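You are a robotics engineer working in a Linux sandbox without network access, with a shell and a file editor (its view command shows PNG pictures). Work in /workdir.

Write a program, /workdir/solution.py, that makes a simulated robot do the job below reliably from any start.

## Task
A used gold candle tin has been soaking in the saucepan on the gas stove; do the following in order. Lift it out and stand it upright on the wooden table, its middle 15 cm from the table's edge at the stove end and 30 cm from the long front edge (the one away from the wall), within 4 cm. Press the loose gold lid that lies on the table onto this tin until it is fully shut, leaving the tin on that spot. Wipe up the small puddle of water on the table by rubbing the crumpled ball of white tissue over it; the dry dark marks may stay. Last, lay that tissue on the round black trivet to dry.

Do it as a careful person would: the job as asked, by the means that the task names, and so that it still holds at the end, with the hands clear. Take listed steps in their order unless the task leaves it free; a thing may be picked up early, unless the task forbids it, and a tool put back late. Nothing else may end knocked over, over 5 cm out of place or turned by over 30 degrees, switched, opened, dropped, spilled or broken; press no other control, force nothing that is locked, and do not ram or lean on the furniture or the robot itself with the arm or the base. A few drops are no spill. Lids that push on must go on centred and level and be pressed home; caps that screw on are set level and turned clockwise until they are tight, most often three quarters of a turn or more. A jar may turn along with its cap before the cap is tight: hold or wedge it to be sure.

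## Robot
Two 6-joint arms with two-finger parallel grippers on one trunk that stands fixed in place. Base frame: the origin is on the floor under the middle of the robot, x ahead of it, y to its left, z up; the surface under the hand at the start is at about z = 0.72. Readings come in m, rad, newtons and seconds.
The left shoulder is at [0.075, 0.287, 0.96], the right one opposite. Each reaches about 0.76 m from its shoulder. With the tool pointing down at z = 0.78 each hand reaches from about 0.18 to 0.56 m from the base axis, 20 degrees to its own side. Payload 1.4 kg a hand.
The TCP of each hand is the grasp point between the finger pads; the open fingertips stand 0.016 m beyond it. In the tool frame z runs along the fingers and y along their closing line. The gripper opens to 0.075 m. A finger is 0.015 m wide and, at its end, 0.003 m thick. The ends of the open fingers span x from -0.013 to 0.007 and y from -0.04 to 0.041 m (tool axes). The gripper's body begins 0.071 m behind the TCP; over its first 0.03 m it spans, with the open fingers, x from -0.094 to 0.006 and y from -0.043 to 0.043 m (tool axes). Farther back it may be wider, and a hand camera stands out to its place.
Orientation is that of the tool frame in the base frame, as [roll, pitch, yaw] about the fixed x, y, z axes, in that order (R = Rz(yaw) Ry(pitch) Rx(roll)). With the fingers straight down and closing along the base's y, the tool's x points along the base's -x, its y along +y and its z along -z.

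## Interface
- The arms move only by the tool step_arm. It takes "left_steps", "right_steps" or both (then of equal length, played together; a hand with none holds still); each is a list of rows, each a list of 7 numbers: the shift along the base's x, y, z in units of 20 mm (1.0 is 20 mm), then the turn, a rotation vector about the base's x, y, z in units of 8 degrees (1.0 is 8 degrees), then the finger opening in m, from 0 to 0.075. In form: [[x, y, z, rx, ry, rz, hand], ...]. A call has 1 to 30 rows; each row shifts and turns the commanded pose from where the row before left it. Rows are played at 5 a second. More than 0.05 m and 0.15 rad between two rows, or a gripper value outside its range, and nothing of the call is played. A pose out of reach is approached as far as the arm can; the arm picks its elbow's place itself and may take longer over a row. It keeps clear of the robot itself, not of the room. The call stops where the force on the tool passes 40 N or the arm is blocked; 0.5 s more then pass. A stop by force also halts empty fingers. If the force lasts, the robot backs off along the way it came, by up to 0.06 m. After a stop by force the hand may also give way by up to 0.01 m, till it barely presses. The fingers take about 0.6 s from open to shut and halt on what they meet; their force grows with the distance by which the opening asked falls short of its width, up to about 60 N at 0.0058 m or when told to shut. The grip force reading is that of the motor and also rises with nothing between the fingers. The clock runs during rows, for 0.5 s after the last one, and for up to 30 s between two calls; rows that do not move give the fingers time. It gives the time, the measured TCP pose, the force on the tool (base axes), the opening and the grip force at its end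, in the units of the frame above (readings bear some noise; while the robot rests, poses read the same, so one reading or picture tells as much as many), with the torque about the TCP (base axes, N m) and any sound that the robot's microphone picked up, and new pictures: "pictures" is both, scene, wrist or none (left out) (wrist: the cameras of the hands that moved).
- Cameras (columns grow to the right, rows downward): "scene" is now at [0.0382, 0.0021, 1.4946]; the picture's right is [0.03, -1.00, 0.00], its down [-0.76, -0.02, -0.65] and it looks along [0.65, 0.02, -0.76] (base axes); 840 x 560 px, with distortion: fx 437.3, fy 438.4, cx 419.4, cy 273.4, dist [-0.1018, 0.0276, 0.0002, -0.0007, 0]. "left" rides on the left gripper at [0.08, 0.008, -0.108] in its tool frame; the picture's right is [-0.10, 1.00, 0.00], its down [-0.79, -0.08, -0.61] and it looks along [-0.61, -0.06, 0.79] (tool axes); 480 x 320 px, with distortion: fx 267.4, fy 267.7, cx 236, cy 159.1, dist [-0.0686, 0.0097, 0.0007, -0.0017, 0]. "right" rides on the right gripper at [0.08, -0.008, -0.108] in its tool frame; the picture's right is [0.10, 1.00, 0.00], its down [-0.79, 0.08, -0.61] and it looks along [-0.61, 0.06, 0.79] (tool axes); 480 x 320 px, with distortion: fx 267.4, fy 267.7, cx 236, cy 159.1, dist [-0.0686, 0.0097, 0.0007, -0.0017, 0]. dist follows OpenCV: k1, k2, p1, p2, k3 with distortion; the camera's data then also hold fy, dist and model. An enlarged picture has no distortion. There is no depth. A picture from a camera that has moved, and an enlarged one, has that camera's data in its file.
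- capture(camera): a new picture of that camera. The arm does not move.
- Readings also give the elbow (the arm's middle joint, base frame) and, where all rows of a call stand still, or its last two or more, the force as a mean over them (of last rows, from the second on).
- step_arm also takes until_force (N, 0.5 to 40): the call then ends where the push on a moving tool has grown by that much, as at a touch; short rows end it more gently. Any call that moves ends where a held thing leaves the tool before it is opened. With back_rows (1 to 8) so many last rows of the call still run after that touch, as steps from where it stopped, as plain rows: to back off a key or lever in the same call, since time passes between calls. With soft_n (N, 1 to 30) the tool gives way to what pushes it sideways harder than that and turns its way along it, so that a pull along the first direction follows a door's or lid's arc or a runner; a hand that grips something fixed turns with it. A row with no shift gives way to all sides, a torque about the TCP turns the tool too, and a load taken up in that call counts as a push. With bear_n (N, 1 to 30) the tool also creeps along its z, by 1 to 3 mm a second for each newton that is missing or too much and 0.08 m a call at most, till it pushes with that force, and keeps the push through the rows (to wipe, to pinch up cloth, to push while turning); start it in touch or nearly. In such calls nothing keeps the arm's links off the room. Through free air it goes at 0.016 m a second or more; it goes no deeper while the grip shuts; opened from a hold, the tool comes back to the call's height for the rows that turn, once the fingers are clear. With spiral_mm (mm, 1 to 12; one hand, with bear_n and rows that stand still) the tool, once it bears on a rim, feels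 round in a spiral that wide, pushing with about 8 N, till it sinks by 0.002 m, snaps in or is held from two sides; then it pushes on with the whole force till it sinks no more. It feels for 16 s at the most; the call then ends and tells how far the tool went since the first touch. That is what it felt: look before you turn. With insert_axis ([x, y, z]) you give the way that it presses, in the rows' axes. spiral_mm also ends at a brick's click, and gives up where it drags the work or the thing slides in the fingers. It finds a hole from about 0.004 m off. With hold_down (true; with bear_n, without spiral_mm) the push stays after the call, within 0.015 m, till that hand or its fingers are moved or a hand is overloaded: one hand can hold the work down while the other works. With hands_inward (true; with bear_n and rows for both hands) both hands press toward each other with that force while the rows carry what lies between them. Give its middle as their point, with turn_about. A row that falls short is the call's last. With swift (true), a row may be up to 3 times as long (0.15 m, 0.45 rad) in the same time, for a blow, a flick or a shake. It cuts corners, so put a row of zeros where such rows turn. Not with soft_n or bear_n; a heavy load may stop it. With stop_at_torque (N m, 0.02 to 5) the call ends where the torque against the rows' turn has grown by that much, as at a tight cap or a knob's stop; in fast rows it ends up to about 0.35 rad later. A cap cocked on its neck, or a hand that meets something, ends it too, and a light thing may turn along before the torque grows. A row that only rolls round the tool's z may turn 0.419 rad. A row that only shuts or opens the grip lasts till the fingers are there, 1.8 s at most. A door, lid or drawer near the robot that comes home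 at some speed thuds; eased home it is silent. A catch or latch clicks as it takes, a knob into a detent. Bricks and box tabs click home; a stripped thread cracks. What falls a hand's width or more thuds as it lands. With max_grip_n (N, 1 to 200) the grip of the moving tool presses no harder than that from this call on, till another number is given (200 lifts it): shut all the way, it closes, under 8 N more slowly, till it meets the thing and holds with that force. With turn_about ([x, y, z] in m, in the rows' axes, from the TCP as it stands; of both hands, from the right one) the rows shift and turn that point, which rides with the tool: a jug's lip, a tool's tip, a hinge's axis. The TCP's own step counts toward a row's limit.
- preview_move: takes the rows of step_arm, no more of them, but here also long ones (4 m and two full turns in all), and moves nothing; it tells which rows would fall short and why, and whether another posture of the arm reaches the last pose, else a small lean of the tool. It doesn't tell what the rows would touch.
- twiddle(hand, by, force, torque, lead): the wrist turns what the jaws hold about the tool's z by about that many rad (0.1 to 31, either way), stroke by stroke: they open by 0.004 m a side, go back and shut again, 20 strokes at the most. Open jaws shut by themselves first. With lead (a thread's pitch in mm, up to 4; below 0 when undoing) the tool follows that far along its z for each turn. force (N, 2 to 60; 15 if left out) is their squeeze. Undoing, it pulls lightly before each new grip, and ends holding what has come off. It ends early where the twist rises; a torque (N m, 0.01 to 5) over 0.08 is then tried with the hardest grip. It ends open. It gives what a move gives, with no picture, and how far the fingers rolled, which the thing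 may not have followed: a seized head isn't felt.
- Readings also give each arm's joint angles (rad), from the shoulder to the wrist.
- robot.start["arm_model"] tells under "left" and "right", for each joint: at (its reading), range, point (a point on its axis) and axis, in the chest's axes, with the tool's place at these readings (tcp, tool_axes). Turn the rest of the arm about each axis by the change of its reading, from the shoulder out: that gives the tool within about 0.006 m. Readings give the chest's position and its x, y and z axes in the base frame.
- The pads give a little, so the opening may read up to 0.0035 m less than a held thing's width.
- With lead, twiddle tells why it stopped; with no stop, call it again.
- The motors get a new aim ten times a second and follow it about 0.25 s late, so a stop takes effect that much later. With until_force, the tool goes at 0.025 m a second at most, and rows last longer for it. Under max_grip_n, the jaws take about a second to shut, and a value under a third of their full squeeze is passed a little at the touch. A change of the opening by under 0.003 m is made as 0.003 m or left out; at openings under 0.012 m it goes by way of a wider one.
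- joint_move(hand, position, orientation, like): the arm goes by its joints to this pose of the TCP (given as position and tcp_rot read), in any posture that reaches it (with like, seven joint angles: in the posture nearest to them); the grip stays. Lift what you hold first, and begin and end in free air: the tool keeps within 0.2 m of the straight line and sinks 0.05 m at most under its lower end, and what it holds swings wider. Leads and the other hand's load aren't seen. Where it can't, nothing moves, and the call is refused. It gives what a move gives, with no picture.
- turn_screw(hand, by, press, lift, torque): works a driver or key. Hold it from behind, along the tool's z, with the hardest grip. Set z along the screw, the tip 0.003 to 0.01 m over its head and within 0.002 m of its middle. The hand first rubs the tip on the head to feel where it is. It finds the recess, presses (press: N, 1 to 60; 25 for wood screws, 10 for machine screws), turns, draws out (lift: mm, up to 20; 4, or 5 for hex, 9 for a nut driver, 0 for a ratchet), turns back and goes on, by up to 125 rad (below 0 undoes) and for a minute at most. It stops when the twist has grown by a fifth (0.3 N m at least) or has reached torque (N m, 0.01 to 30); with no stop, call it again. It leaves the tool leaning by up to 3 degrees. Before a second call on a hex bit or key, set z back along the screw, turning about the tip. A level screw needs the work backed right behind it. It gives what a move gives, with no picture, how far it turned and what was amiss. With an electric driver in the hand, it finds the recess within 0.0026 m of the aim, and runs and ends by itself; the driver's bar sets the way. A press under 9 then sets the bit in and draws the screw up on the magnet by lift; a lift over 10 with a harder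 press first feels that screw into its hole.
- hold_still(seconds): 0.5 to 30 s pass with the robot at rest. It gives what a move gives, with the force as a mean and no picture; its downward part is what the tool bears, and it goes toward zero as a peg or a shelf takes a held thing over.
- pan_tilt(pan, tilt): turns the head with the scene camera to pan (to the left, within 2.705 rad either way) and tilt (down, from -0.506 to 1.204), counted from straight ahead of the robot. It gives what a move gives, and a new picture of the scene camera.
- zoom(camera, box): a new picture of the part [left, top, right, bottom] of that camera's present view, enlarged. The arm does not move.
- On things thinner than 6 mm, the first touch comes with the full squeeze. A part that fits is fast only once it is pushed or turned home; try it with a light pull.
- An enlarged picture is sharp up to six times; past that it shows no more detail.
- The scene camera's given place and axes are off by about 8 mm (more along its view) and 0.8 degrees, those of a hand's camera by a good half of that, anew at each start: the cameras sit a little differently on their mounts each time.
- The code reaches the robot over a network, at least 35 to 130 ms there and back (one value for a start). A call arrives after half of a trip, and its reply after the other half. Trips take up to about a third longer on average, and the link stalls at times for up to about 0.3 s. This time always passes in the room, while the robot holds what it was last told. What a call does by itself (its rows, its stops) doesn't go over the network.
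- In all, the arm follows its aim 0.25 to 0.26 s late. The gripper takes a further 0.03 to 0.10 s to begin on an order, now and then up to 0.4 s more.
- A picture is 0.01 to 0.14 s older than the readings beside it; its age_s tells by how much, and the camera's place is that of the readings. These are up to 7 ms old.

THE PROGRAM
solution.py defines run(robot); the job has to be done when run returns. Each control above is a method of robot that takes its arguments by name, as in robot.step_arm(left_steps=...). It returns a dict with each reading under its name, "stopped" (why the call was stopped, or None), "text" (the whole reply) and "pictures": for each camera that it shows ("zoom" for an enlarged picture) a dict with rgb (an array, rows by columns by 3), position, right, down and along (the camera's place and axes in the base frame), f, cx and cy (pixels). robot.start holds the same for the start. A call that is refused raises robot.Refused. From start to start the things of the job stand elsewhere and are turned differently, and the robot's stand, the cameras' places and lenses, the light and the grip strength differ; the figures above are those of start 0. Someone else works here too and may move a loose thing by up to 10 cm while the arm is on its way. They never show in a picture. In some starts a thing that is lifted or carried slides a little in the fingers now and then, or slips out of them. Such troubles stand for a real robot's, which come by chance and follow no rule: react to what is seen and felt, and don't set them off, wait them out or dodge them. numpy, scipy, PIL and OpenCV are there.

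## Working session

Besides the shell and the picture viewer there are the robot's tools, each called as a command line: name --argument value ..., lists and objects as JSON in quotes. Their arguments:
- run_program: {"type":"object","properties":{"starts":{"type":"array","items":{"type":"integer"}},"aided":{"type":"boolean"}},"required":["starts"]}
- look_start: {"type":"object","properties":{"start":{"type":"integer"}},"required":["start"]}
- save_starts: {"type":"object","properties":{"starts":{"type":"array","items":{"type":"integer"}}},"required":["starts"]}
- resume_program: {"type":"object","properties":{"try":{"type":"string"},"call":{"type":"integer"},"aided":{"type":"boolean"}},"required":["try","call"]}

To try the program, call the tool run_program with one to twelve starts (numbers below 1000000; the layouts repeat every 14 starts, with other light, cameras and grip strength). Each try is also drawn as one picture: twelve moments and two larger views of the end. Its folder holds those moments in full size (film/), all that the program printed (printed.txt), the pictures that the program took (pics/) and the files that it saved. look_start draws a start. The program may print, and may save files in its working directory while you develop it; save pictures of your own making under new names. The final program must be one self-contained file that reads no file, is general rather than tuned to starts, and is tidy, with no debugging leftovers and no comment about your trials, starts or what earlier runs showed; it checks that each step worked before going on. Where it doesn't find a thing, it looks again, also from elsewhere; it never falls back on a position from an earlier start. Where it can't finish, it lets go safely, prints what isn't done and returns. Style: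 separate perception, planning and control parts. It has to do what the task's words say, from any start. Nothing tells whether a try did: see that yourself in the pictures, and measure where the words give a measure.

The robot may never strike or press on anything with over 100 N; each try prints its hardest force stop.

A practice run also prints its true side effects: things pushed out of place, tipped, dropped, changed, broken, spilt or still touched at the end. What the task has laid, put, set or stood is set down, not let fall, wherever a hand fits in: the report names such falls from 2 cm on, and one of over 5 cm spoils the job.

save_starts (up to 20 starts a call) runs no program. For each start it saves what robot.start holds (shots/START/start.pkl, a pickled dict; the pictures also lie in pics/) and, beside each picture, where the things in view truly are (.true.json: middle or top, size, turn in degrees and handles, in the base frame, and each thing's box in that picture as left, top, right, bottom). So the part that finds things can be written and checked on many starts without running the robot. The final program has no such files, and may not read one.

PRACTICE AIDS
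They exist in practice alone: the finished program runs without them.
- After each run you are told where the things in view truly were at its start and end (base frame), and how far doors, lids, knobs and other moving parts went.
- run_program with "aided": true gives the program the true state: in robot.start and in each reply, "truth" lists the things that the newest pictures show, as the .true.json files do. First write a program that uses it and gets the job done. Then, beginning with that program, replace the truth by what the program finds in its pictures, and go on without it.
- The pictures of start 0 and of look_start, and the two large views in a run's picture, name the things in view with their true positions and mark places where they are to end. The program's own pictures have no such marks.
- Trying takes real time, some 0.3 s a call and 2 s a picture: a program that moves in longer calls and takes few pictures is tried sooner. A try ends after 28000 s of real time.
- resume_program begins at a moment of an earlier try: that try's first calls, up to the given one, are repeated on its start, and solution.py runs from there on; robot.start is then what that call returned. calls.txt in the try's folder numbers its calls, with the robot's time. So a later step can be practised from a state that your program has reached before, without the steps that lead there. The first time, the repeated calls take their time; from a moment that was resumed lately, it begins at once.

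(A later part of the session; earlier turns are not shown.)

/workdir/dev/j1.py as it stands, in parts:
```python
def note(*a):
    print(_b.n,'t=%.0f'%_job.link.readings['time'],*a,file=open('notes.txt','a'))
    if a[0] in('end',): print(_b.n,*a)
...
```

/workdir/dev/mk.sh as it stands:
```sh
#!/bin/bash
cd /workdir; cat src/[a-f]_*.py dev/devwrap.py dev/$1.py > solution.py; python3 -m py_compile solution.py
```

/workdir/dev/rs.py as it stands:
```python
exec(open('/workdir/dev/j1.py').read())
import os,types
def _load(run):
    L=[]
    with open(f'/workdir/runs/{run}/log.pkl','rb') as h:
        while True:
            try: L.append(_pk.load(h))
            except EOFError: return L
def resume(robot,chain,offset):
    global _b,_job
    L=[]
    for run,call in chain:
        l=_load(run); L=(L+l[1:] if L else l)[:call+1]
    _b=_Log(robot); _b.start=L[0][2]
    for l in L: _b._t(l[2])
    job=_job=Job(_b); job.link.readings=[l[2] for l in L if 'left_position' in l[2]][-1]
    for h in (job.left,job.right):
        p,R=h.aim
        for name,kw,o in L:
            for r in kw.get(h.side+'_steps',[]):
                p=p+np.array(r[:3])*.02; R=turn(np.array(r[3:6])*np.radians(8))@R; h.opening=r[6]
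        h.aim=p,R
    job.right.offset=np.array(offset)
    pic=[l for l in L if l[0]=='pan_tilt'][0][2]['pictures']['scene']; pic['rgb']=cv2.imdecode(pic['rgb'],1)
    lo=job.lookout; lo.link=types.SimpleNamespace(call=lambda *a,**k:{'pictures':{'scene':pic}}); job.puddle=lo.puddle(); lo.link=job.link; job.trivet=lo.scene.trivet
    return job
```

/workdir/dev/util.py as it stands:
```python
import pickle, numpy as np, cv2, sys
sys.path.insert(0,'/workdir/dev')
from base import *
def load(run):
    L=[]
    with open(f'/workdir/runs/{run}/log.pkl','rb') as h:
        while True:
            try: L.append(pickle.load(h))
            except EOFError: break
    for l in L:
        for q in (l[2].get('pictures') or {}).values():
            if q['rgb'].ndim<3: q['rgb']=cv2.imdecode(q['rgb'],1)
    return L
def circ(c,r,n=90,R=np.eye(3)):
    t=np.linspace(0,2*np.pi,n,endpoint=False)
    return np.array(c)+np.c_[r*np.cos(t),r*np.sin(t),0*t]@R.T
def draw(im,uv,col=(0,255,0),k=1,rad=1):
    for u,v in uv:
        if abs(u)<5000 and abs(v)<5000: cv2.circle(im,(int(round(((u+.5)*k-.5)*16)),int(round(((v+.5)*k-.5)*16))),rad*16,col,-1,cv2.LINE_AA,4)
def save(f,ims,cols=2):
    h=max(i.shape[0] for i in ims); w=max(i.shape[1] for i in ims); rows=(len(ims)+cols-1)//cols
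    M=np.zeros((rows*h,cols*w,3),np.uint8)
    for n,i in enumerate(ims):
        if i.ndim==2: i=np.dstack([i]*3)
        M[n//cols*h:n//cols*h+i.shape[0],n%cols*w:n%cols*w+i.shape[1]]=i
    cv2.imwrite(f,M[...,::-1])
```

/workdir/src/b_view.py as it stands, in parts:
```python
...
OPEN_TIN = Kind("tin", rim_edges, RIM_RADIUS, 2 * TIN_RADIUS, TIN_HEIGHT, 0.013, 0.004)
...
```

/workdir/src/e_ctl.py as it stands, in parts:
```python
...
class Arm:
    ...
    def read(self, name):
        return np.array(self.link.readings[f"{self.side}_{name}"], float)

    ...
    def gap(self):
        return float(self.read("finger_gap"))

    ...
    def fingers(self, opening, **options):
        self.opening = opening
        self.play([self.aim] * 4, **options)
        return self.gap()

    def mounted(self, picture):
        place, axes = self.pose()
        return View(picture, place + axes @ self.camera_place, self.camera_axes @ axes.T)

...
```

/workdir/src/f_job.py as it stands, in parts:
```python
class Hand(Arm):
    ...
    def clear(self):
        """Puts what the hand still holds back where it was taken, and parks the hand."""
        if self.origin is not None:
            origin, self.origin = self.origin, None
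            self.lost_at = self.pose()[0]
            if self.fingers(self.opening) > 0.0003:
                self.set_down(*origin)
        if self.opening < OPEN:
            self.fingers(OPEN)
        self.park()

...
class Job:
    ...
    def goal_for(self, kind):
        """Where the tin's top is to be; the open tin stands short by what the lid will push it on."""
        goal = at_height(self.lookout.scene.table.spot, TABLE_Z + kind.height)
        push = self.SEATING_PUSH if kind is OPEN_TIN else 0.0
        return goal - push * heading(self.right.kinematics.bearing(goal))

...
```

run_program --starts '[54,56,65,66,67,68,69,70]' --aided true

```text
start 54: the program ran to its end; ended at 164 s after 115 calls; force stops 0; side effects: none; picture: runs/042_start54/film.png
truly, at the start (base frame, m): used tin middle [0.424, 0.269, 0.775], turned -45.0 degrees; table middle top [0.636, -0.141, 0.72], turned -45.0 degrees; crumpled tissue middle [0.694, -0.121, 0.729], its own corners [[0.648, -0.114, 0.726], [0.698, -0.155, 0.72], [0.734, -0.123, 0.72], [0.691, -0.088, 0.721]], 61% lying open; trivet top [0.536, -0.387, 0.738], turned -152.0 degrees; saucepan middle [0.467, 0.212, 0.785], turned -57.0 degrees; gas knob middle [0.308, 0.248, 0.644], turned to -0.0 degrees (shut 0.0, open -120.0); tin lid middle [0.615, -0.007, 0.726], turned -45.0 degrees; trivet middle [0.536, -0.387, 0.729], turned -152.0 degrees
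truly, at the end (base frame, m): used tin middle [0.47, -0.069, 0.747], turned -91.0 degrees; table middle top [0.636, -0.141, 0.72], turned -45.0 degrees; crumpled tissue middle [0.694, -0.121, 0.729], its own corners [[0.648, -0.114, 0.726], [0.698, -0.155, 0.72], [0.734, -0.123, 0.72], [0.691, -0.088, 0.721]], 61% lying open; trivet top [0.536, -0.387, 0.738], turned -152.0 degrees; saucepan middle [0.467, 0.212, 0.785], turned -57.0 degrees; trivet middle [0.536, -0.387, 0.729], turned -152.0 degrees; gas knob middle [0.308, 0.248, 0.644], turned to -0.0 degrees (shut 0.0, open -120.0)
truly, parts that move: gas knob turns from 0 (shut) to -120 (open) degrees: -0 at the start, -0 to -0 on the way, -0 at the end; lighter button slides from 0 (shut) to 4 (open) mm: -0 at the start, -0 to -0 on the way, -0 at the end
109 heard: snap
115 end 0 snap

start 56: the program ran to its end; ended at 132 s after 94 calls; force stops 0; side effects: none; picture: runs/042_start56/film.png
truly, at the start (base frame, m): used tin middle [0.389, 0.233, 0.775], turned -45.0 degrees; table middle top [0.601, -0.177, 0.72], turned -45.0 degrees; crumpled tissue middle [0.658, -0.157, 0.729], its own corners [[0.613, -0.15, 0.726], [0.663, -0.19, 0.72], [0.699, -0.158, 0.72], [0.656, -0.124, 0.721]], 61% lying open; trivet top [0.556, -0.457, 0.738], turned -122.0 degrees; saucepan middle [0.431, 0.176, 0.785], turned -57.0 degrees; tin lid middle [0.58, -0.042, 0.726], turned -45.0 degrees; gas knob middle [0.272, 0.213, 0.644], turned to -0.0 degrees (shut 0.0, open -120.0)
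truly, at the end (base frame, m): used tin middle [0.446, -0.096, 0.747], turned -78.0 degrees; table middle top [0.601, -0.177, 0.72], turned -45.0 degrees; crumpled tissue middle [0.658, -0.157, 0.729], its own corners [[0.613, -0.15, 0.726], [0.663, -0.19, 0.72], [0.699, -0.158, 0.72], [0.656, -0.124, 0.721]], 61% lying open; trivet top [0.556, -0.457, 0.738], turned -122.0 degrees; saucepan middle [0.431, 0.176, 0.785], turned -57.0 degrees; trivet middle [0.556, -0.457, 0.729], turned -122.0 degrees; gas knob middle [0.272, 0.213, 0.644], turned to -0.0 degrees (shut 0.0, open -120.0)
truly, parts that move: gas knob turns from 0 (shut) to -120 (open) degrees: -0 at the start, -0 to -0 on the way, -0 at the end; lighter button slides from 0 (shut) to 4 (open) mm: -0 at the start, -0 to -0 on the way, -0 at the end; scale power button slides from 0 (shut) to 1 (open) mm: -0 at the start, -0 to -0 on the way, -0 at the end; scale tare button slides from 0 (shut) to 1 (open) mm: -0 at the start, -0 to -0 on the way, -0 at the end; scale light button slides from 0 (shut) to 1 (open) mm: -0 at the start, -0 to -0 on the way, -0 at the end
87 heard: snap
94 end 0 snap

start 65: the program ran to its end; ended at 142 s after 96 calls; force stops 0; side effects: none; picture: runs/042_start65/film.png
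truly, at the start (base frame, m): used tin middle [0.389, 0.233, 0.775], turned -45.0 degrees; table middle top [0.601, -0.177, 0.72], turned -45.0 degrees; crumpled tissue middle [0.658, -0.157, 0.729], its own corners [[0.613, -0.15, 0.726], [0.663, -0.19, 0.72], [0.699, -0.158, 0.72], [0.656, -0.124, 0.721]], 61% lying open; trivet top [0.598, -0.319, 0.738], turned 108.0 degrees; saucepan middle [0.431, 0.176, 0.785], turned -57.0 degrees; gas knob middle [0.272, 0.213, 0.644], turned to -0.0 degrees (shut 0.0, open -120.0); tin lid middle [0.58, -0.042, 0.726], turned -45.0 degrees; pen cap middle [0.623, 0.198, 0.724], turned -108.0 degrees; trivet middle [0.598, -0.319, 0.729], turned 108.0 degrees; bottle cap middle [0.692, 0.158, 0.772], turned -37.0 degrees; tin lid middle [0.677, 0.226, 0.769], turned -47.0 degrees; tin lid middle [0.704, 0.103, 0.769], turned -51.0 degrees; fineliner pen middle [0.66, 0.187, 0.724], turned -108.0 degrees; oil bottle middle [0.692, 0.158, 0.749], turned -37.0 degrees; candle tin middle [0.677, 0.226, 0.747], turned -47.0 degrees; tin lid middle [0.701, 0.035, 0.751], turned -43.0 degrees
truly, at the end (base frame, m): used tin middle [0.443, -0.087, 0.747], turned -84.0 degrees; table middle top [0.601, -0.177, 0.72], turned -45.0 degrees; crumpled tissue middle [0.658, -0.157, 0.729], its own corners [[0.613, -0.15, 0.726], [0.663, -0.19, 0.72], [0.699, -0.158, 0.72], [0.656, -0.124, 0.721]], 61% lying open; trivet top [0.598, -0.319, 0.738], turned 108.0 degrees; saucepan middle [0.431, 0.176, 0.785], turned -57.0 degrees; gas knob middle [0.272, 0.213, 0.644], turned to -0.0 degrees (shut 0.0, open -120.0)
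truly, parts that move: gas knob turns from 0 (shut) to -120 (open) degrees: -0 at the start, -0 to -0 on the way, -0 at the end
89 heard: snap
96 end 0 snap

start 66: the program ran to its end; ended at 163 s after 110 calls; force stops 0; side effects: none; picture: runs/042_start66/film.png
truly, at the start (base frame, m): used tin middle [0.389, 0.233, 0.775], turned -45.0 degrees; table middle top [0.601, -0.177, 0.72], turned -45.0 degrees; crumpled tissue middle [0.658, -0.157, 0.729], its own corners [[0.613, -0.15, 0.726], [0.663, -0.19, 0.72], [0.699, -0.158, 0.72], [0.656, -0.124, 0.721]], 61% lying open; saucepan middle [0.431, 0.176, 0.785], turned -57.0 degrees; gas knob middle [0.272, 0.213, 0.644], turned to -0.0 degrees (shut 0.0, open -120.0); pen cap middle [0.623, 0.198, 0.724], turned -108.0 degrees; tin lid middle [0.58, -0.042, 0.726], turned -45.0 degrees; tin lid middle [0.677, 0.226, 0.769], turned -47.0 degrees; trivet middle [0.6, -0.356, 0.729], turned -152.0 degrees; bottle cap middle [0.692, 0.158, 0.772], turned -37.0 degrees; fineliner pen middle [0.66, 0.187, 0.724], turned -108.0 degrees; candle tin middle [0.677, 0.226, 0.747], turned -47.0 degrees; bottle cap middle [0.712, 0.326, 0.907], turned -45.0 degrees; oil bottle middle [0.692, 0.158, 0.749], turned -37.0 degrees; tin lid middle [0.704, 0.103, 0.769], turned -51.0 degrees; bottle cap middle [0.716, 0.165, 0.772], turned 75.0 degrees
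truly, at the end (base frame, m): used tin middle [0.441, -0.082, 0.747], turned -86.0 degrees; table middle top [0.601, -0.177, 0.72], turned -45.0 degrees; crumpled tissue middle [0.658, -0.157, 0.729], its own corners [[0.613, -0.15, 0.726], [0.663, -0.19, 0.72], [0.699, -0.158, 0.72], [0.656, -0.124, 0.721]], 61% lying open; trivet top [0.6, -0.356, 0.738], turned -152.0 degrees; saucepan middle [0.431, 0.176, 0.785], turned -57.0 degrees; gas knob middle [0.272, 0.213, 0.644], turned to -0.0 degrees (shut 0.0, open -120.0)
truly, parts that move: gas knob turns from 0 (shut) to -120 (open) degrees: -0 at the start, -0 to -0 on the way, -0 at the end; lighter button slides from 0 (shut) to 4 (open) mm: -0 at the start, -0 to -0 on the way, -0 at the end
103 heard: snap
110 end 0 snap

start 67: the program ran to its end; ended at 140 s after 95 calls; force stops 0; side effects: none; picture: runs/042_start67/film.png
truly, at the start (base frame, m): used tin middle [0.389, 0.233, 0.775], turned -45.0 degrees; table middle top [0.601, -0.177, 0.72], turned -45.0 degrees; crumpled tissue middle [0.658, -0.157, 0.729], its own corners [[0.613, -0.15, 0.726], [0.663, -0.19, 0.72], [0.699, -0.158, 0.72], [0.656, -0.124, 0.721]], 61% lying open; trivet top [0.574, -0.348, 0.738], turned 13.0 degrees; saucepan middle [0.431, 0.176, 0.785], turned -57.0 degrees; gas knob middle [0.272, 0.213, 0.644], turned to -0.0 degrees (shut 0.0, open -120.0); tin lid middle [0.58, -0.042, 0.726], turned -45.0 degrees
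truly, at the end (base frame, m): used tin middle [0.451, -0.08, 0.747], turned -84.0 degrees; table middle top [0.601, -0.177, 0.72], turned -45.0 degrees; crumpled tissue middle [0.658, -0.157, 0.729], its own corners [[0.613, -0.15, 0.726], [0.663, -0.19, 0.72], [0.699, -0.158, 0.72], [0.656, -0.124, 0.721]], 61% lying open; trivet top [0.574, -0.348, 0.738], turned 13.0 degrees; saucepan middle [0.431, 0.176, 0.785], turned -57.0 degrees; gas knob middle [0.272, 0.213, 0.644], turned to -0.0 degrees (shut 0.0, open -120.0)
truly, parts that move: gas knob turns from 0 (shut) to -120 (open) degrees: -0 at the start, -0 to -0 on the way, -0 at the end
89 heard: snap
95 end 0 snap

start 68: the program ran to its end; ended at 170 s after 114 calls; force stops 0; side effects: none; picture: runs/042_start68/film.png
truly, at the start (base frame, m): used tin middle [0.424, 0.269, 0.775], turned -45.0 degrees; table middle top [0.636, -0.141, 0.72], turned -45.0 degrees; crumpled tissue middle [0.694, -0.121, 0.729], its own corners [[0.648, -0.115, 0.726], [0.698, -0.155, 0.72], [0.734, -0.123, 0.72], [0.691, -0.089, 0.721]], 61% lying open; trivet top [0.536, -0.387, 0.738], turned -152.0 degrees; saucepan middle [0.467, 0.212, 0.785], turned -57.0 degrees; trivet middle [0.536, -0.387, 0.729], turned -152.0 degrees; tin lid middle [0.615, -0.007, 0.726], turned -45.0 degrees; gas knob middle [0.308, 0.248, 0.644], turned to -0.0 degrees (shut 0.0, open -120.0)
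truly, at the end (base frame, m): used tin middle [0.478, -0.065, 0.747], turned -84.0 degrees; table middle top [0.636, -0.141, 0.72], turned -45.0 degrees; crumpled tissue middle [0.694, -0.121, 0.729], its own corners [[0.648, -0.115, 0.726], [0.698, -0.155, 0.72], [0.734, -0.123, 0.72], [0.691, -0.089, 0.721]], 61% lying open; trivet top [0.536, -0.387, 0.738], turned -152.0 degrees; saucepan middle [0.467, 0.212, 0.785], turned -57.0 degrees; trivet middle [0.536, -0.387, 0.729], turned -152.0 degrees; gas knob middle [0.308, 0.248, 0.644], turned to -0.0 degrees (shut 0.0, open -120.0)
truly, parts that move: gas knob turns from 0 (shut) to -120 (open) degrees: -0 at the start, -0 to -0 on the way, -0 at the end; scale power button slides from 0 (shut) to 1 (open) mm: -0 at the start, -0 to -0 on the way, -0 at the end; scale tare button slides from 0 (shut) to 1 (open) mm: -0 at the start, -0 to -0 on the way, -0 at the end
108 heard: snap
114 end 0 snap

start 69: the program ran to its end; ended at 135 s after 200 calls; force stops 0; side effects: used tin is still touched; picture: runs/042_start69/film.png
truly, at the start (base frame, m): used tin middle [0.389, 0.233, 0.775], turned -45.0 degrees; table middle top [0.601, -0.177, 0.72], turned -45.0 degrees; crumpled tissue middle [0.658, -0.157, 0.729], its own corners [[0.613, -0.15, 0.726], [0.663, -0.19, 0.72], [0.699, -0.158, 0.72], [0.656, -0.124, 0.721]], 61% lying open; trivet top [0.522, -0.368, 0.738], turned 44.0 degrees; saucepan middle [0.431, 0.176, 0.785], turned -57.0 degrees; tin lid middle [0.58, -0.042, 0.726], turned -45.0 degrees; gas knob middle [0.272, 0.213, 0.644], turned to -0.0 degrees (shut 0.0, open -120.0); trivet middle [0.522, -0.368, 0.729], turned 44.0 degrees
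truly, at the end (base frame, m): used tin middle [0.267, 0.471, 0.948], turned -7.0 degrees; table middle top [0.601, -0.177, 0.72], turned -45.0 degrees; crumpled tissue middle [0.658, -0.157, 0.729], its own corners [[0.613, -0.15, 0.726], [0.663, -0.19, 0.72], [0.699, -0.158, 0.72], [0.656, -0.124, 0.721]], 61% lying open; trivet top [0.522, -0.368, 0.738], turned 44.0 degrees; saucepan middle [0.431, 0.176, 0.785], turned -57.0 degrees; trivet middle [0.522, -0.368, 0.729], turned 44.0 degrees; gas knob middle [0.272, 0.213, 0.644], turned to -0.0 degrees (shut 0.0, open -120.0)
truly, parts that move: gas knob turns from 0 (shut) to -120 (open) degrees: -0 at the start, -0 to -0 on the way, -0 at the end
18 STOPPED stopped in row 8 (left hand): the held thing left the tool; the commanded pose is now the measured one
Setback: the left arm stopped: stopped in row 8 (left hand): the held thing left the tool; the commanded pose is now the measured one
Setback: the tin is nowhere to be seen
Setback: the tin is nowhere to be seen
Setback: the tin is nowhere to be seen
Setback: the tin is nowhere to be seen
Setback: the tin is nowhere to be seen
Setback: the tin is nowhere to be seen
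Not done: the tin stands on its spot
Not done: the lid is shut
200 end 0

start 70: the program ran to its end; ended at 161 s after 110 calls; force stops 0; side effects: none; picture: runs/042_start70/film.png
truly, at the start (base frame, m): used tin middle [0.389, 0.233, 0.775], turned -45.0 degrees; table middle top [0.601, -0.177, 0.72], turned -45.0 degrees; crumpled tissue middle [0.658, -0.157, 0.729], its own corners [[0.613, -0.15, 0.726], [0.663, -0.19, 0.72], [0.699, -0.158, 0.72], [0.656, -0.124, 0.721]], 61% lying open; trivet top [0.556, -0.457, 0.738], turned -122.0 degrees; saucepan middle [0.431, 0.176, 0.785], turned -57.0 degrees; gas knob middle [0.272, 0.213, 0.644], turned to -0.0 degrees (shut 0.0, open -120.0); tin lid middle [0.58, -0.042, 0.726], turned -45.0 degrees; pen cap middle [0.623, 0.198, 0.724], turned -108.0 degrees; tin lid middle [0.677, 0.226, 0.769], turned -47.0 degrees; bottle cap middle [0.692, 0.158, 0.772], turned -37.0 degrees; fineliner pen middle [0.66, 0.187, 0.724], turned -108.0 degrees; tin lid middle [0.704, 0.103, 0.769], turned -51.0 degrees; candle tin middle [0.677, 0.226, 0.747], turned -47.0 degrees; oil bottle middle [0.692, 0.158, 0.749], turned -37.0 degrees; bottle cap middle [0.716, 0.165, 0.772], turned 75.0 degrees; tin lid middle [0.701, 0.035, 0.751], turned -43.0 degrees
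truly, at the end (base frame, m): used tin middle [0.449, -0.093, 0.747], turned -80.0 degrees; table middle top [0.601, -0.177, 0.72], turned -45.0 degrees; crumpled tissue middle [0.658, -0.157, 0.729], its own corners [[0.613, -0.15, 0.726], [0.663, -0.19, 0.72], [0.699, -0.158, 0.72], [0.656, -0.124, 0.721]], 61% lying open; trivet top [0.556, -0.457, 0.738], turned -122.0 degrees; saucepan middle [0.431, 0.176, 0.785], turned -57.0 degrees; trivet middle [0.556, -0.457, 0.729], turned -122.0 degrees; gas knob middle [0.272, 0.213, 0.644], turned to -0.0 degrees (shut 0.0, open -120.0)
truly, parts that move: gas knob turns from 0 (shut) to -120 (open) degrees: -0 at the start, -0 to -0 on the way, -0 at the end; lighter button slides from 0 (shut) to 4 (open) mm: -0 at the start, -0 to -0 on the way, -0 at the end
103 heard: snap
110 end 0 snap
```

```bash
cd /workdir; head -40 runs/042_start69/notes.txt; cd dev; python3 -c "
from util import *
L=load('042_start69')
for i in range(12,30):
    n,kw,o=L[i]
    if 'left_position' in o: print(i,n,len(kw.get('left_steps',[])),[r[6] for r in kw.get('left_steps',[])][:1],o['time'],o['left_position'],o['left_tcp_rot'],o['left_finger_gap'],o['left_grip_force'],o['left_ft_force'],o['stopped'],o.get('heard'))
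    else: print(i,n)
"; cat ../runs/042_start54/notes.txt | head -30;  cat ../runs/042_start56/notes.txt | head -10
```

```text
4 t=9   guess tin [0.394 0.212 0.802] 0.055 [0.3941 0.209  0.802 ] 0.94 True
4 t=9 tin tin [0.3941 0.209  0.802 ] 0.94 spot [ 0.4487 -0.1211  0.72  ] off 0.3346
4 t=9 plan [ 28.     -15.2192 -47.9467]
7 t=17 calib left True [-2.3 -0.7  7.8]
11 t=23   sight tin [0.3951 0.2287 0.8077] [-4.3  0.5] sup 0.92 moved [ 1.  19.7  5.7] tool [-2.  17.9 77.1]
13 t=25   sight tin [0.3921 0.229  0.8077] [-3.9  0.3] sup 0.81 moved [-3.   0.4 -0. ] tool [16.8  0.7 32. ]
15 t=26   sight tin [0.3912 0.2287 0.8076] [-3.9  0.2] sup 0.86 moved [-0.9 -0.3 -0. ] tool [10.1 -0.2 21.8]
18 t=34 Setback the left arm stopped: stopped in row 8 (left hand): the held thing left the tool; the commanded pose is now the measured one
40 t=68   guess tin [0.3941 0.099  0.774 ] 0.06 [0.3531 0.1194 0.774 ] 0.26 True
41 t=68   guess tin [0.394 0.212 0.802] 0.055 [0.4506 0.2688 0.802 ] 0.22 False
42 t=68   guess tin [0.5041 0.209  0.774 ] 0.06 [0.4903 0.1842 0.774 ] 0.21 True
43 t=68   guess tin [0.5041 0.099  0.774 ] 0.06 [0.5162 0.0937 0.774 ] 0.23 False
44 t=68   guess tin [0.5023 0.1201 0.774 ] 0.06 [0.5164 0.0938 0.774 ] 0.23 False
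45 t=68   guess tin [0.394 0.102 0.774] 0.06 [0.3581 0.12   0.774 ] 0.26 True
46 t=68   guess tin [0.504 0.212 0.774] 0.06 [0.4943 0.2257 0.774 ] 0.21 True
47 t=68   guess tin [0.504 0.102 0.774] 0.06 [0.5164 0.0936 0.774 ] 0.23 False
49 t=72   guess tin [0.3941 0.099  0.774 ] 0.06 [0.3561 0.1233 0.774 ] 0.27 True
50 t=72   guess tin [0.4   0.214 0.802] 0.055 [0.4551 0.2728 0.802 ] 0.23 False
51 t=72   guess tin [0.5041 0.209  0.774 ] 0.06 [0.5011 0.2239 0.774 ] 0.21 True
52 t=72   guess tin [0.5041 0.099  0.774 ] 0.06 [0.5237 0.0939 0.774 ] 0.24 False
53 t=72   guess tin [0.5023 0.1201 0.774 ] 0.06 [0.5235 0.0941 0.774 ] 0.23 False
54 t=72   guess tin [0.4   0.104 0.774] 0.06 [0.3677 0.1213 0.774 ] 0.28 True
55 t=72   guess tin [0.51  0.214 0.774] 0.06 [0.5011 0.2263 0.774 ] 0.18 True
56 t=72   guess tin [0.51  0.104 0.774] 0.06 [0.4645 0.0974 0.774 ] 0.21 True
58 t=76   guess tin [0.3941 0.099  0.774 ] 0.06 [0.3532 0.1164 0.774 ] 0.27 True
59 t=76   guess tin [0.39  0.212 0.802] 0.055 [0.4513 0.2614 0.802 ] 0.22 False
60 t=76   guess tin [0.5041 0.209  0.774 ] 0.06 [0.488  0.2282 0.774 ] 0.23 True
61 t=76   guess tin [0.5041 0.099  0.774 ] 0.06 [0.5108 0.095  0.774 ] 0.2 False
62 t=76   guess tin [0.5023 0.1201 0.774 ] 0.06 [0.5104 0.095  0.774 ] 0.22 True
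63 t=76   guess tin [0.39  0.102 0.774] 0.06 [0.341 0.124 0.774] 0.28 True
64 t=76   guess tin [0.5   0.212 0.774] 0.06 [0.4886 0.2237 0.774 ] 0.21 True
65 t=76   guess tin [0.5   0.102 0.774] 0.06 [0.5095 0.0943 0.774 ] 0.22 False
65 t=76 Setback the tin is nowhere to be seen
67 t=79   guess tin [0.3941 0.099  0.774 ] 0.06 [0.356 0.118 0.774] 0.26 True
68 t=79   guess tin [0.394 0.212 0.802] 0.055 [0.4487 0.2706 0.802 ] 0.23 False
69 t=79   guess tin [0.5041 0.209  0.774 ] 0.06 [0.4938 0.229  0.774 ] 0.21 True
70 t=79   guess tin [0.5041 0.099  0.774 ] 0.06 [0.5162 0.0935 0.774 ] 0.24 False
71 t=79   guess tin [0.5023 0.1201 0.774 ] 0.06 [0.5162 0.0937 0.774 ] 0.23 False
72 t=79   guess tin [0.394 0.102 0.774] 0.06 [0.3591 0.1203 0.774 ] 0.26 True
73 t=79   guess tin [0.504 0.212 0.774] 0.06 [0.4946 0.2195 0.774 ] 0.21 True
12 step_arm 6 [0.075] 24.8 [0.3895, 0.2287, 0.8437] [3.131, 0.552, 2.876] 0.0749 0.1 [-2.2, -1.0, 1.5] None None
13 zoom
14 step_arm 2 [0.075] 25.9 [0.3885, 0.2293, 0.8315] [3.124, 0.552, 2.868] 0.0749 0.1 [-3.1, 1.5, 2.6] None None
15 zoom
16 step_arm 11 [0.075] 28.9 [0.391, 0.2302, 0.799] [3.124, 0.557, 2.873] 0.0749 0.1 [0.0, -1.3, 0.9] None None
17 step_arm 4 [0.0] 30.9 [0.3909, 0.2299, 0.7983] [3.126, 0.557, 2.871] 0.0654 21.4 [0.6, 0.0, 1.9] None None
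18 step_arm 8 [0.0] 34.0 [0.3923, 0.2301, 0.9112] [3.124, 0.562, 2.869] 0.046 0.0 [-1.1, -0.4, 0.7] stopped in row 8 (left hand): the held thing left the tool; the commanded pose is now the measured one None
19 step_arm 4 [0.0] 35.4 [0.3923, 0.2302, 0.9113] [3.124, 0.562, 2.871] 0.0179 0.0 [0.5, -0.3, 0.4] None None
20 step_arm 8 [0.0] 37.6 [0.3911, 0.2295, 0.8195] [3.126, 0.56, 2.871] 0.0 39.8 [0.3, 1.5, 2.1] None None
21 step_arm 3 [0.0] 38.8 [0.3889, 0.2296, 0.8109] [3.126, 0.558, 2.873] 0.0 40.5 [1.2, 0.1, 2.4] None None
22 step_arm 2 [0.0] 39.8 [0.3897, 0.23, 0.8067] [3.126, 0.55, 2.873] 0.0 39.8 [-1.3, 1.2, 1.5] None None
23 step_arm 2 [0.0] 40.8 [0.3901, 0.2292, 0.8037] [3.126, 0.557, 2.873] 0.0 39.9 [-2.2, 0.5, 3.8] None None
24 step_arm 2 [0.0] 41.8 [0.3897, 0.2308, 0.7983] [3.128, 0.55, 2.874] 0.0 40.0 [-0.3, -0.5, 3.0] None None
25 step_arm 2 [0.0] 42.8 [0.3901, 0.2301, 0.7945] [3.122, 0.557, 2.873] 0.0 39.7 [0.7, -0.6, 2.8] None None
26 step_arm 2 [0.0] 43.8 [0.3895, 0.2305, 0.7903] [3.122, 0.552, 2.873] 0.0 39.6 [-1.0, 0.1, 2.8] None None
27 step_arm 2 [0.0] 44.7 [0.3896, 0.2304, 0.7866] [3.121, 0.555, 2.871] 0.0 39.4 [2.4, -1.2, 1.1] None None
28 step_arm 2 [0.0] 45.7 [0.392, 0.2298, 0.783] [3.124, 0.56, 2.873] 0.0 39.7 [-0.4, 1.0, 2.7] None None
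29 step_arm 2 [0.0] 46.7 [0.3925, 0.2293, 0.7798] [3.124, 0.562, 2.871] 0.0 39.8 [-2.4, -0.7, 2.5] None None
4 t=6   guess tin [0.432 0.276 0.802] 0.055 [0.4313 0.2746 0.802 ] 0.94 True
4 t=6 tin tin [0.4313 0.2746 0.802 ] 0.94 spot [ 0.4786 -0.059   0.72  ] off 0.3369
4 t=6 plan [ 26.       1.0995 -41.2882]
7 t=14 calib left True [ 3.9 -2.8  0.2]
11 t=20   sight tin [0.4261 0.2663 0.7973] [-0.   2.1] sup 0.93 moved [-5.2 -8.3 -4.7] tool [ 5.6 -8.4 84. ]
13 t=22   sight tin [0.426  0.2684 0.7982] [0.2 2.1] sup 0.83 moved [-0.1  2.1  0.9] tool [17.6  2.1 36.1]
15 t=23   sight tin [0.4257 0.2693 0.7982] [0.5 2.1] sup 0.85 moved [-0.3  0.9  0.1] tool [ 7.7  1.4 23.3]
19 t=30   sight tin [0.4265 0.2681 0.9213] [0.3 2.4] sup 0.79 moved [ 0.6  0.3 -0.3] tool [-7.7  0.1 -8. ]
22 t=36   sight tin [ 0.4616 -0.0657  0.7996] [-1.2  3.9] sup 0.77 moved [-1.   0.8 -3.7] tool [-5.   0.1 -5.2]
36 t=57   guess tin [ 0.4725 -0.0624  0.774 ] 0.06 [ 0.466  -0.0724  0.774 ] 0.94 True
36 t=57 tin tin [ 0.466  -0.0724  0.774 ] 0.94 spot [ 0.4786 -0.059   0.72  ] off 0.0184
38 t=58   guess lid [ 0.62  -0.008  0.732] 0.025 [ 0.6211 -0.0077  0.732 ] 0.97 False
38 t=58 plan [46.     57.5239] [ 0.6211 -0.0077  0.732 ]
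41 t=66 calib right False [0. 0. 0.]
45 t=70 calib right True [-4.5  4.   7.1]
49 t=76   sight lid [ 0.6248 -0.      0.7238] [-2.3  3.2] sup 0.93 moved [ 3.7  7.6 -8.2] tool [-2.4 -0.  97.3]
51 t=79   sight lid [0.6225 0.0035 0.7297] [-2.7  3. ] sup 0.84 moved [-2.3  3.5  5.9] tool [18.5  3.9 31.4]
53 t=80   sight lid [0.6218 0.0045 0.7301] [-2.6  2.9] sup 0.79 moved [-0.8  1.1  0.4] tool [11.2  3.3 23. ]
55 t=81   sight lid [0.622  0.0044 0.731 ] [-2.7  2.8] sup 0.78 moved [ 0.2 -0.1  0.9] tool [11.1  0.4 22.4]
57 t=85 regrip [ 0.324  -0.1194  0.732 ] [28.     34.3775]
70 t=104   sight lid [ 0.336  -0.1128  0.7285] [-1.7  3.6] sup 0.85 moved [ 8.3 -1.   4.7] tool [-8.8 -4.4 66. ]
72 t=106   sight lid [ 0.3342 -0.1116  0.7298] [-1.9  3.6] sup 0.85 moved [-1.8  1.3  1.3] tool [13.6  0.7 34.3]
74 t=107   sight lid [ 0.3337 -0.1099  0.73  ] [-2.   3.5] sup 0.8 moved [-0.5  1.6  0.1] tool [ 3.8  0.7 23.7]
78 t=112   sight lid [ 0.3347 -0.1083  0.7617] [-2.5  3.6] sup 0.58 moved [-1.1  0.7  0.4] tool [-0.3  0.7 10.2]
83 t=118   seat 0.042 rim [ 0.4712 -0.0718  0.773 ] [-2.8  2.4] 0.51 held [-0.0003  0.      0.0105] [-27.    0.9] 0.5
85 t=120   seat 0.022 rim [ 0.4699 -0.0685  0.7733] [-2.8  2.5] 0.37 held [-0.0002  0.      0.0102] [-27.3   0.7] 0.55
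89 t=124     hover est [-7.7 -0.1  2.7] true [-9.8  1.   2. ] tilt 14 0 tin [0.463, -0.072] lean 12.3 sup 0.55
91 t=127     hover est [4.1 0.  1.1] true [-2.2  0.1  1. ] tilt 14 0 tin [0.466, -0.07] lean 12.1 sup 0.55
93 t=130   sight lid [ 0.4772 -0.0647  0.779 ] [-2.7  2.1] sup 0.62 moved [ 0.1  0.6 -0.1] tool [-0.6  0.5 10.5]
93 t=130     down est [ 8.3 -1.1 -6.5] true [ 0.5  0.9 -6. ] tilt 2 0 tin [0.47, -0.07] lean 0.4 sup 0.62
4 t=6   guess tin [0.376 0.242 0.802] 0.055 [0.3754 0.2391 0.802 ] 0.95 True
4 t=6 tin tin [0.3754 0.2391 0.802 ] 0.95 spot [ 0.4344 -0.0851  0.72  ] off 0.3296
4 t=6 plan [ 28.     -10.9034 -46.5305]
7 t=14 calib left True [3.6 2.2 3.9]
11 t=20   sight tin [0.3899 0.2271 0.7985] [0.2 3.3] sup 0.94 moved [ 14.5 -12.   -3.5] tool [-17.1  -7.7  92.9]
13 t=22   sight tin [0.3895 0.2309 0.7993] [0.4 3.2] sup 0.81 moved [-0.4  3.8  0.9] tool [17.6  2.3 34.5]
15 t=23   sight tin [0.3897 0.2316 0.7991] [0.4 3.2] sup 0.87 moved [ 0.2  0.7 -0.2] tool [ 9.8  2.1 22.2]
17 t=24   sight tin [0.39   0.2315 0.7995] [0.2 3.2] sup 0.86 moved [ 0.3 -0.1  0.4] tool [ 9.5  1.1 23.5]
21 t=32   sight tin [0.3907 0.2335 0.9213] [0.1 3.1] sup 0.67 moved [ 0.8  0.8 -0.4] tool [-7.9 -0.1 -7.4]
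24 t=37   sight tin [ 0.4393 -0.099   0.8069] [1.8 2.3] sup 0.63 moved [-0.6  0.5  0. ] tool [-7.2 -0.2 -7.8]
```

View /workdir/runs/042_start69/film.png

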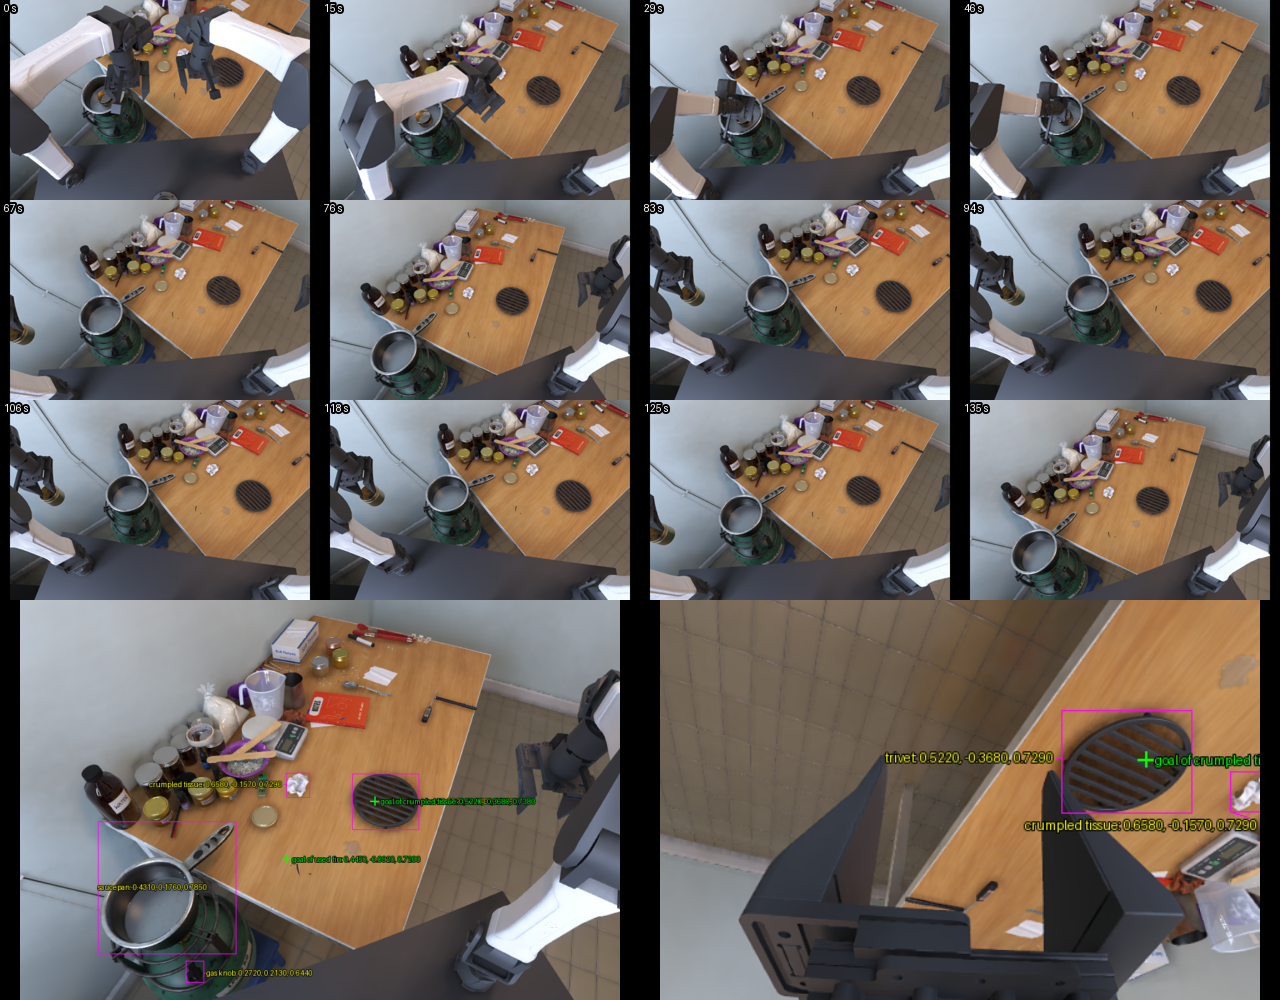

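```bash
cd /workdir; python3 - <<'E'
import re
p='src/e_ctl.py'; s=open(p).read()
s=s.replace('''    def mounted(self, picture):''','''    def settled_gap(self):
        """The opening once the fingers have come to rest."""
        for _ in range(6):
            if abs(self.gap() - self.fingers(self.opening)) < 0.0003:
                break
        return self.gap()

    def mounted(self, picture):''')
open(p,'w').write(s)
p='src/f_job.py'; s=open(p).read()
s=s.replace("if self.fingers(self.opening) > 0.0003:","if self.settled_gap() > 0.0003:")
open(p,'w').write(s)
E
cat > dev/j9.py <<'E'
exec(open('/workdir/dev/rs.py').read())
STOP_AFTER_LID=True
def run(robot):
    t=robot.start['time']
    for r,c in (('042_start69',18),('041_start56',20),('041_start54',18)):
        l=_load(r)
        if np.allclose(l[c][2]['left_position'],robot.start['left_position'],atol=0.003): break
    print(r,c)
    job=resume(robot,[(r,c)],[0,0,0])
    k=max(i for i in range(c) if l[i][1].get('max_grip_n'))
    o=l[k][2]; job.left.origin=np.array(o['left_position']),Rotation.from_euler('xyz',o['left_tcp_rot']).as_matrix()
    job.tin_place=job.goal_for(OPEN_TIN) if r=='041_start56' else job.left.origin[0]
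    job.run(); note('end',len(job.rubbed),job.link.sounds)
E
dev/mk.sh j9
```

```text
(no output)
```

resume_program --try "042_start69" --call 18 --aided true

```text
start 69: the program ran to its end; ended at 238 s after 142 calls; force stops 0; side effects: none; picture: runs/043_start69/film.png
truly, at the start (base frame, m): used tin middle [0.389, 0.233, 0.775], turned -45.0 degrees; table middle top [0.601, -0.177, 0.72], turned -45.0 degrees; crumpled tissue middle [0.658, -0.157, 0.729], its own corners [[0.613, -0.15, 0.726], [0.663, -0.19, 0.72], [0.699, -0.158, 0.72], [0.656, -0.124, 0.721]], 61% lying open; trivet top [0.522, -0.368, 0.738], turned 44.0 degrees; saucepan middle [0.431, 0.176, 0.785], turned -57.0 degrees; tin lid middle [0.58, -0.042, 0.726], turned -45.0 degrees; gas knob middle [0.272, 0.213, 0.644], turned to -0.0 degrees (shut 0.0, open -120.0); trivet middle [0.522, -0.368, 0.729], turned 44.0 degrees
truly, at the end (base frame, m): used tin middle [0.453, -0.086, 0.747], turned -75.0 degrees; table middle top [0.601, -0.177, 0.72], turned -45.0 degrees; crumpled tissue middle [0.658, -0.157, 0.729], its own corners [[0.613, -0.15, 0.726], [0.663, -0.19, 0.72], [0.699, -0.158, 0.72], [0.656, -0.124, 0.721]], 61% lying open; trivet top [0.522, -0.368, 0.738], turned 44.0 degrees; saucepan middle [0.431, 0.176, 0.785], turned -57.0 degrees; trivet middle [0.522, -0.368, 0.729], turned 44.0 degrees; gas knob middle [0.272, 0.213, 0.644], turned to -0.0 degrees (shut 0.0, open -120.0)
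truly, parts that move: gas knob turns from 0 (shut) to -120 (open) degrees: -0 at the start, -0 to -0 on the way, -0 at the end; lighter button slides from 0 (shut) to 4 (open) mm: -0 at the start, -0 to -0 on the way, -0 at the end; scale power button slides from 0 (shut) to 1 (open) mm: -0 at the start, -0 to -0 on the way, -0 at the end; scale tare button slides from 0 (shut) to 1 (open) mm: -0 at the start, -0 to -0 on the way, -0 at the end
042_start69 18
22 STOPPED stopped in row 6 (left hand): the held thing left the tool; the commanded pose is now the measured one
Setback: the left arm stopped: stopped in row 6 (left hand): the held thing left the tool; the commanded pose is now the measured one
136 heard: snap
Not done: the puddle is wiped up
Not done: the tissue lies on the trivet
142 end 0 snap
```

resume_program --try "041_start56" --call 20 --aided true

```text
start 56: the program ran to its end; ended at 160 s after 91 calls; force stops 0; side effects: none; picture: runs/044_start56/film.png
truly, at the start (base frame, m): used tin middle [0.389, 0.233, 0.775], turned -45.0 degrees; table middle top [0.601, -0.177, 0.72], turned -45.0 degrees; crumpled tissue middle [0.658, -0.157, 0.729], its own corners [[0.613, -0.15, 0.726], [0.663, -0.19, 0.72], [0.699, -0.158, 0.72], [0.656, -0.124, 0.721]], 61% lying open; trivet top [0.556, -0.457, 0.738], turned -122.0 degrees; saucepan middle [0.431, 0.176, 0.785], turned -57.0 degrees; tin lid middle [0.58, -0.042, 0.726], turned -45.0 degrees; gas knob middle [0.272, 0.213, 0.644], turned to -0.0 degrees (shut 0.0, open -120.0)
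truly, at the end (base frame, m): used tin middle [0.535, 0.088, 0.747], turned -88.0 degrees; table middle top [0.601, -0.177, 0.72], turned -45.0 degrees; crumpled tissue middle [0.658, -0.157, 0.729], its own corners [[0.613, -0.15, 0.726], [0.663, -0.19, 0.72], [0.699, -0.158, 0.72], [0.656, -0.124, 0.721]], 61% lying open; trivet top [0.556, -0.457, 0.738], turned -122.0 degrees; trivet middle [0.556, -0.457, 0.729], turned -122.0 degrees
truly, parts that move: gas knob turns from 0 (shut) to -120 (open) degrees: -0 at the start, -0 to -0 on the way, -0 at the end
041_start56 20
Setback: the tin is not where the left hand expects it
Setback: the tin is not where the left hand expects it
Setback: the left hand does not reach [ 0.255 -0.032  0.82 ]
Setback: the left hand does not reach [0.307 0.024 0.82 ]
Setback: the left hand does not reach [0.307 0.024 0.82 ]
Not done: the tin stands on its spot
Not done: the lid is shut
Not done: the puddle is wiped up
Not done: the tissue lies on the trivet
91 end 0
```

resume_program --try "041_start54" --call 18 --aided true

```text
start 54: the program ran to its end; ended at 198 s after 117 calls; force stops 0; side effects: none; picture: runs/045_start54/film.png
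truly, at the start (base frame, m): used tin middle [0.424, 0.269, 0.775], turned -45.0 degrees; table middle top [0.636, -0.141, 0.72], turned -45.0 degrees; crumpled tissue middle [0.694, -0.121, 0.729], its own corners [[0.648, -0.114, 0.726], [0.698, -0.155, 0.72], [0.734, -0.123, 0.72], [0.691, -0.088, 0.721]], 61% lying open; trivet top [0.536, -0.387, 0.738], turned -152.0 degrees; saucepan middle [0.467, 0.212, 0.785], turned -57.0 degrees; gas knob middle [0.308, 0.248, 0.644], turned to -0.0 degrees (shut 0.0, open -120.0); tin lid middle [0.615, -0.007, 0.726], turned -45.0 degrees; trivet middle [0.536, -0.387, 0.729], turned -152.0 degrees
truly, at the end (base frame, m): used tin middle [0.477, -0.072, 0.747], turned -90.0 degrees; table middle top [0.636, -0.141, 0.72], turned -45.0 degrees; crumpled tissue middle [0.694, -0.121, 0.729], its own corners [[0.648, -0.114, 0.726], [0.698, -0.155, 0.72], [0.734, -0.123, 0.72], [0.691, -0.088, 0.721]], 61% lying open; trivet top [0.536, -0.387, 0.738], turned -152.0 degrees; saucepan middle [0.467, 0.212, 0.785], turned -57.0 degrees; trivet middle [0.536, -0.387, 0.729], turned -152.0 degrees; gas knob middle [0.308, 0.248, 0.644], turned to -0.0 degrees (shut 0.0, open -120.0)
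truly, parts that move: gas knob turns from 0 (shut) to -120 (open) degrees: -0 at the start, -0 to -0 on the way, -0 at the end; lighter button slides from 0 (shut) to 4 (open) mm: -0 at the start, -0 to -0 on the way, -0 at the end
041_start54 18
111 heard: snap
Not done: the puddle is wiped up
Not done: the tissue lies on the trivet
117 end 0 snap
```

```bash
cd /workdir; cat runs/044_start56/notes.txt | grep -v 'guess.* 0\.[0-4][0-9]* [TF]'; cd dev; python3 - <<'E'
from util import *
L=load('044_start56')
print([(i,l[1].get('camera')) for i,l in enumerate(L) if l[0]=='zoom' and l[1]['camera']!='scene'])
print([i for i,l in enumerate(L) if l[0]=='pan_tilt'])
E
```

```text
8 t=46   guess tin [0.4651 0.012  0.774 ] 0.06 [ 0.5316 -0.0323  0.774 ] 0.7 False
14 t=46   guess tin [0.4651 0.122  0.774 ] 0.06 [0.5191 0.0944 0.774 ] 0.55 True
14 t=46 tin tin [0.5191 0.0944 0.774 ] 0.55 spot [ 0.4345 -0.0851  0.72  ] off 0.1985
14 t=46 plan [ 20.       0.8886 -46.5203]
18 t=56 calib left False [0. 0. 0.]
22 t=63 calib left False [0. 0. 0.]
25 t=72 calib left False [0. 0. 0.]
29 t=78   sight tin [0.5191 0.0944 0.774 ] [ 1.2 -0.6] sup 0.0 moved [0. 0. 0.] tool [ -13.9 -415.8  210.7]
29 t=78 Setback the tin is not where the left hand expects it
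32 t=81   guess tin [0.5191 0.0944 0.774 ] 0.06 [0.5186 0.0948 0.774 ] 0.55 True
32 t=81 tin tin [0.5186 0.0948 0.774 ] 0.55 spot [ 0.4345 -0.0851  0.72  ] off 0.1986
32 t=81 plan [ 20.       0.8997 -46.5203]
36 t=90 calib left False [0. 0. 0.]
40 t=96 calib left False [0. 0. 0.]
44 t=102 calib left False [0. 0. 0.]
48 t=107   sight tin [0.518  0.0972 0.8136] [-0.3  0.4] sup 0.5 moved [-0.6  2.4 39.6] tool [-110.4 -336.4  217.1]
51 t=112   sight tin [0.518  0.0972 0.8136] [-0.3  0.4] sup 0.0 moved [0. 0. 0.] tool [-113.3 -442.5  209. ]
51 t=112 Setback the tin is not where the left hand expects it
54 t=115   guess tin [0.5186 0.0948 0.774 ] 0.06 [0.5187 0.0947 0.774 ] 0.55 True
54 t=115 tin tin [0.5187 0.0947 0.774 ] 0.55 spot [ 0.4345 -0.0851  0.72  ] off 0.1985
54 t=115 plan [ 20.       0.8957 -46.5203]
59 t=123 calib left False [0. 0. 0.]
64 t=129 calib left False [0. 0. 0.]
66 t=132 Setback the left hand does not reach [ 0.255 -0.032  0.82 ]
70 t=136   guess tin [0.5187 0.0947 0.774 ] 0.06 [0.5187 0.0946 0.774 ] 0.54 False
72 t=136   guess tin [0.4651 0.012  0.774 ] 0.06 [ 0.5316 -0.0322  0.774 ] 0.7 False
75 t=136   guess tin [ 0.5187 -0.0153  0.774 ] 0.06 [ 0.5317 -0.0323  0.774 ] 0.69 False
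78 t=136   guess tin [0.4651 0.122  0.774 ] 0.06 [0.5192 0.0944 0.774 ] 0.56 True
78 t=136 tin tin [0.5192 0.0944 0.774 ] 0.56 spot [ 0.4345 -0.0851  0.72  ] off 0.1984
78 t=136 plan [ 20.       0.8846 -46.5203]
80 t=144 Setback the left hand does not reach [0.307 0.024 0.82 ]
84 t=148   guess tin [0.5192 0.0944 0.774 ] 0.06 [0.5183 0.0949 0.774 ] 0.54 True
84 t=148 tin tin [0.5183 0.0949 0.774 ] 0.54 spot [ 0.4345 -0.0851  0.72  ] off 0.1986
84 t=148 plan [ 20.      10.9    -46.5203]
86 t=154 Setback the left hand does not reach [0.307 0.024 0.82 ]
90 t=158   guess tin [0.5183 0.0949 0.774 ] 0.06 [0.5187 0.0947 0.774 ] 0.53 True
90 t=158 tin tin [0.5187 0.0947 0.774 ] 0.53 spot [ 0.4345 -0.0851  0.72  ] off 0.1985
91 t=160 end 0 
[(18, 'left'), (22, 'left'), (25, 'left'), (29, 'left'), (36, 'left'), (40, 'left'), (44, 'left'), (48, 'left'), (51, 'left'), (59, 'left'), (64, 'left')]
[5, 31, 53, 69, 83, 89]
```

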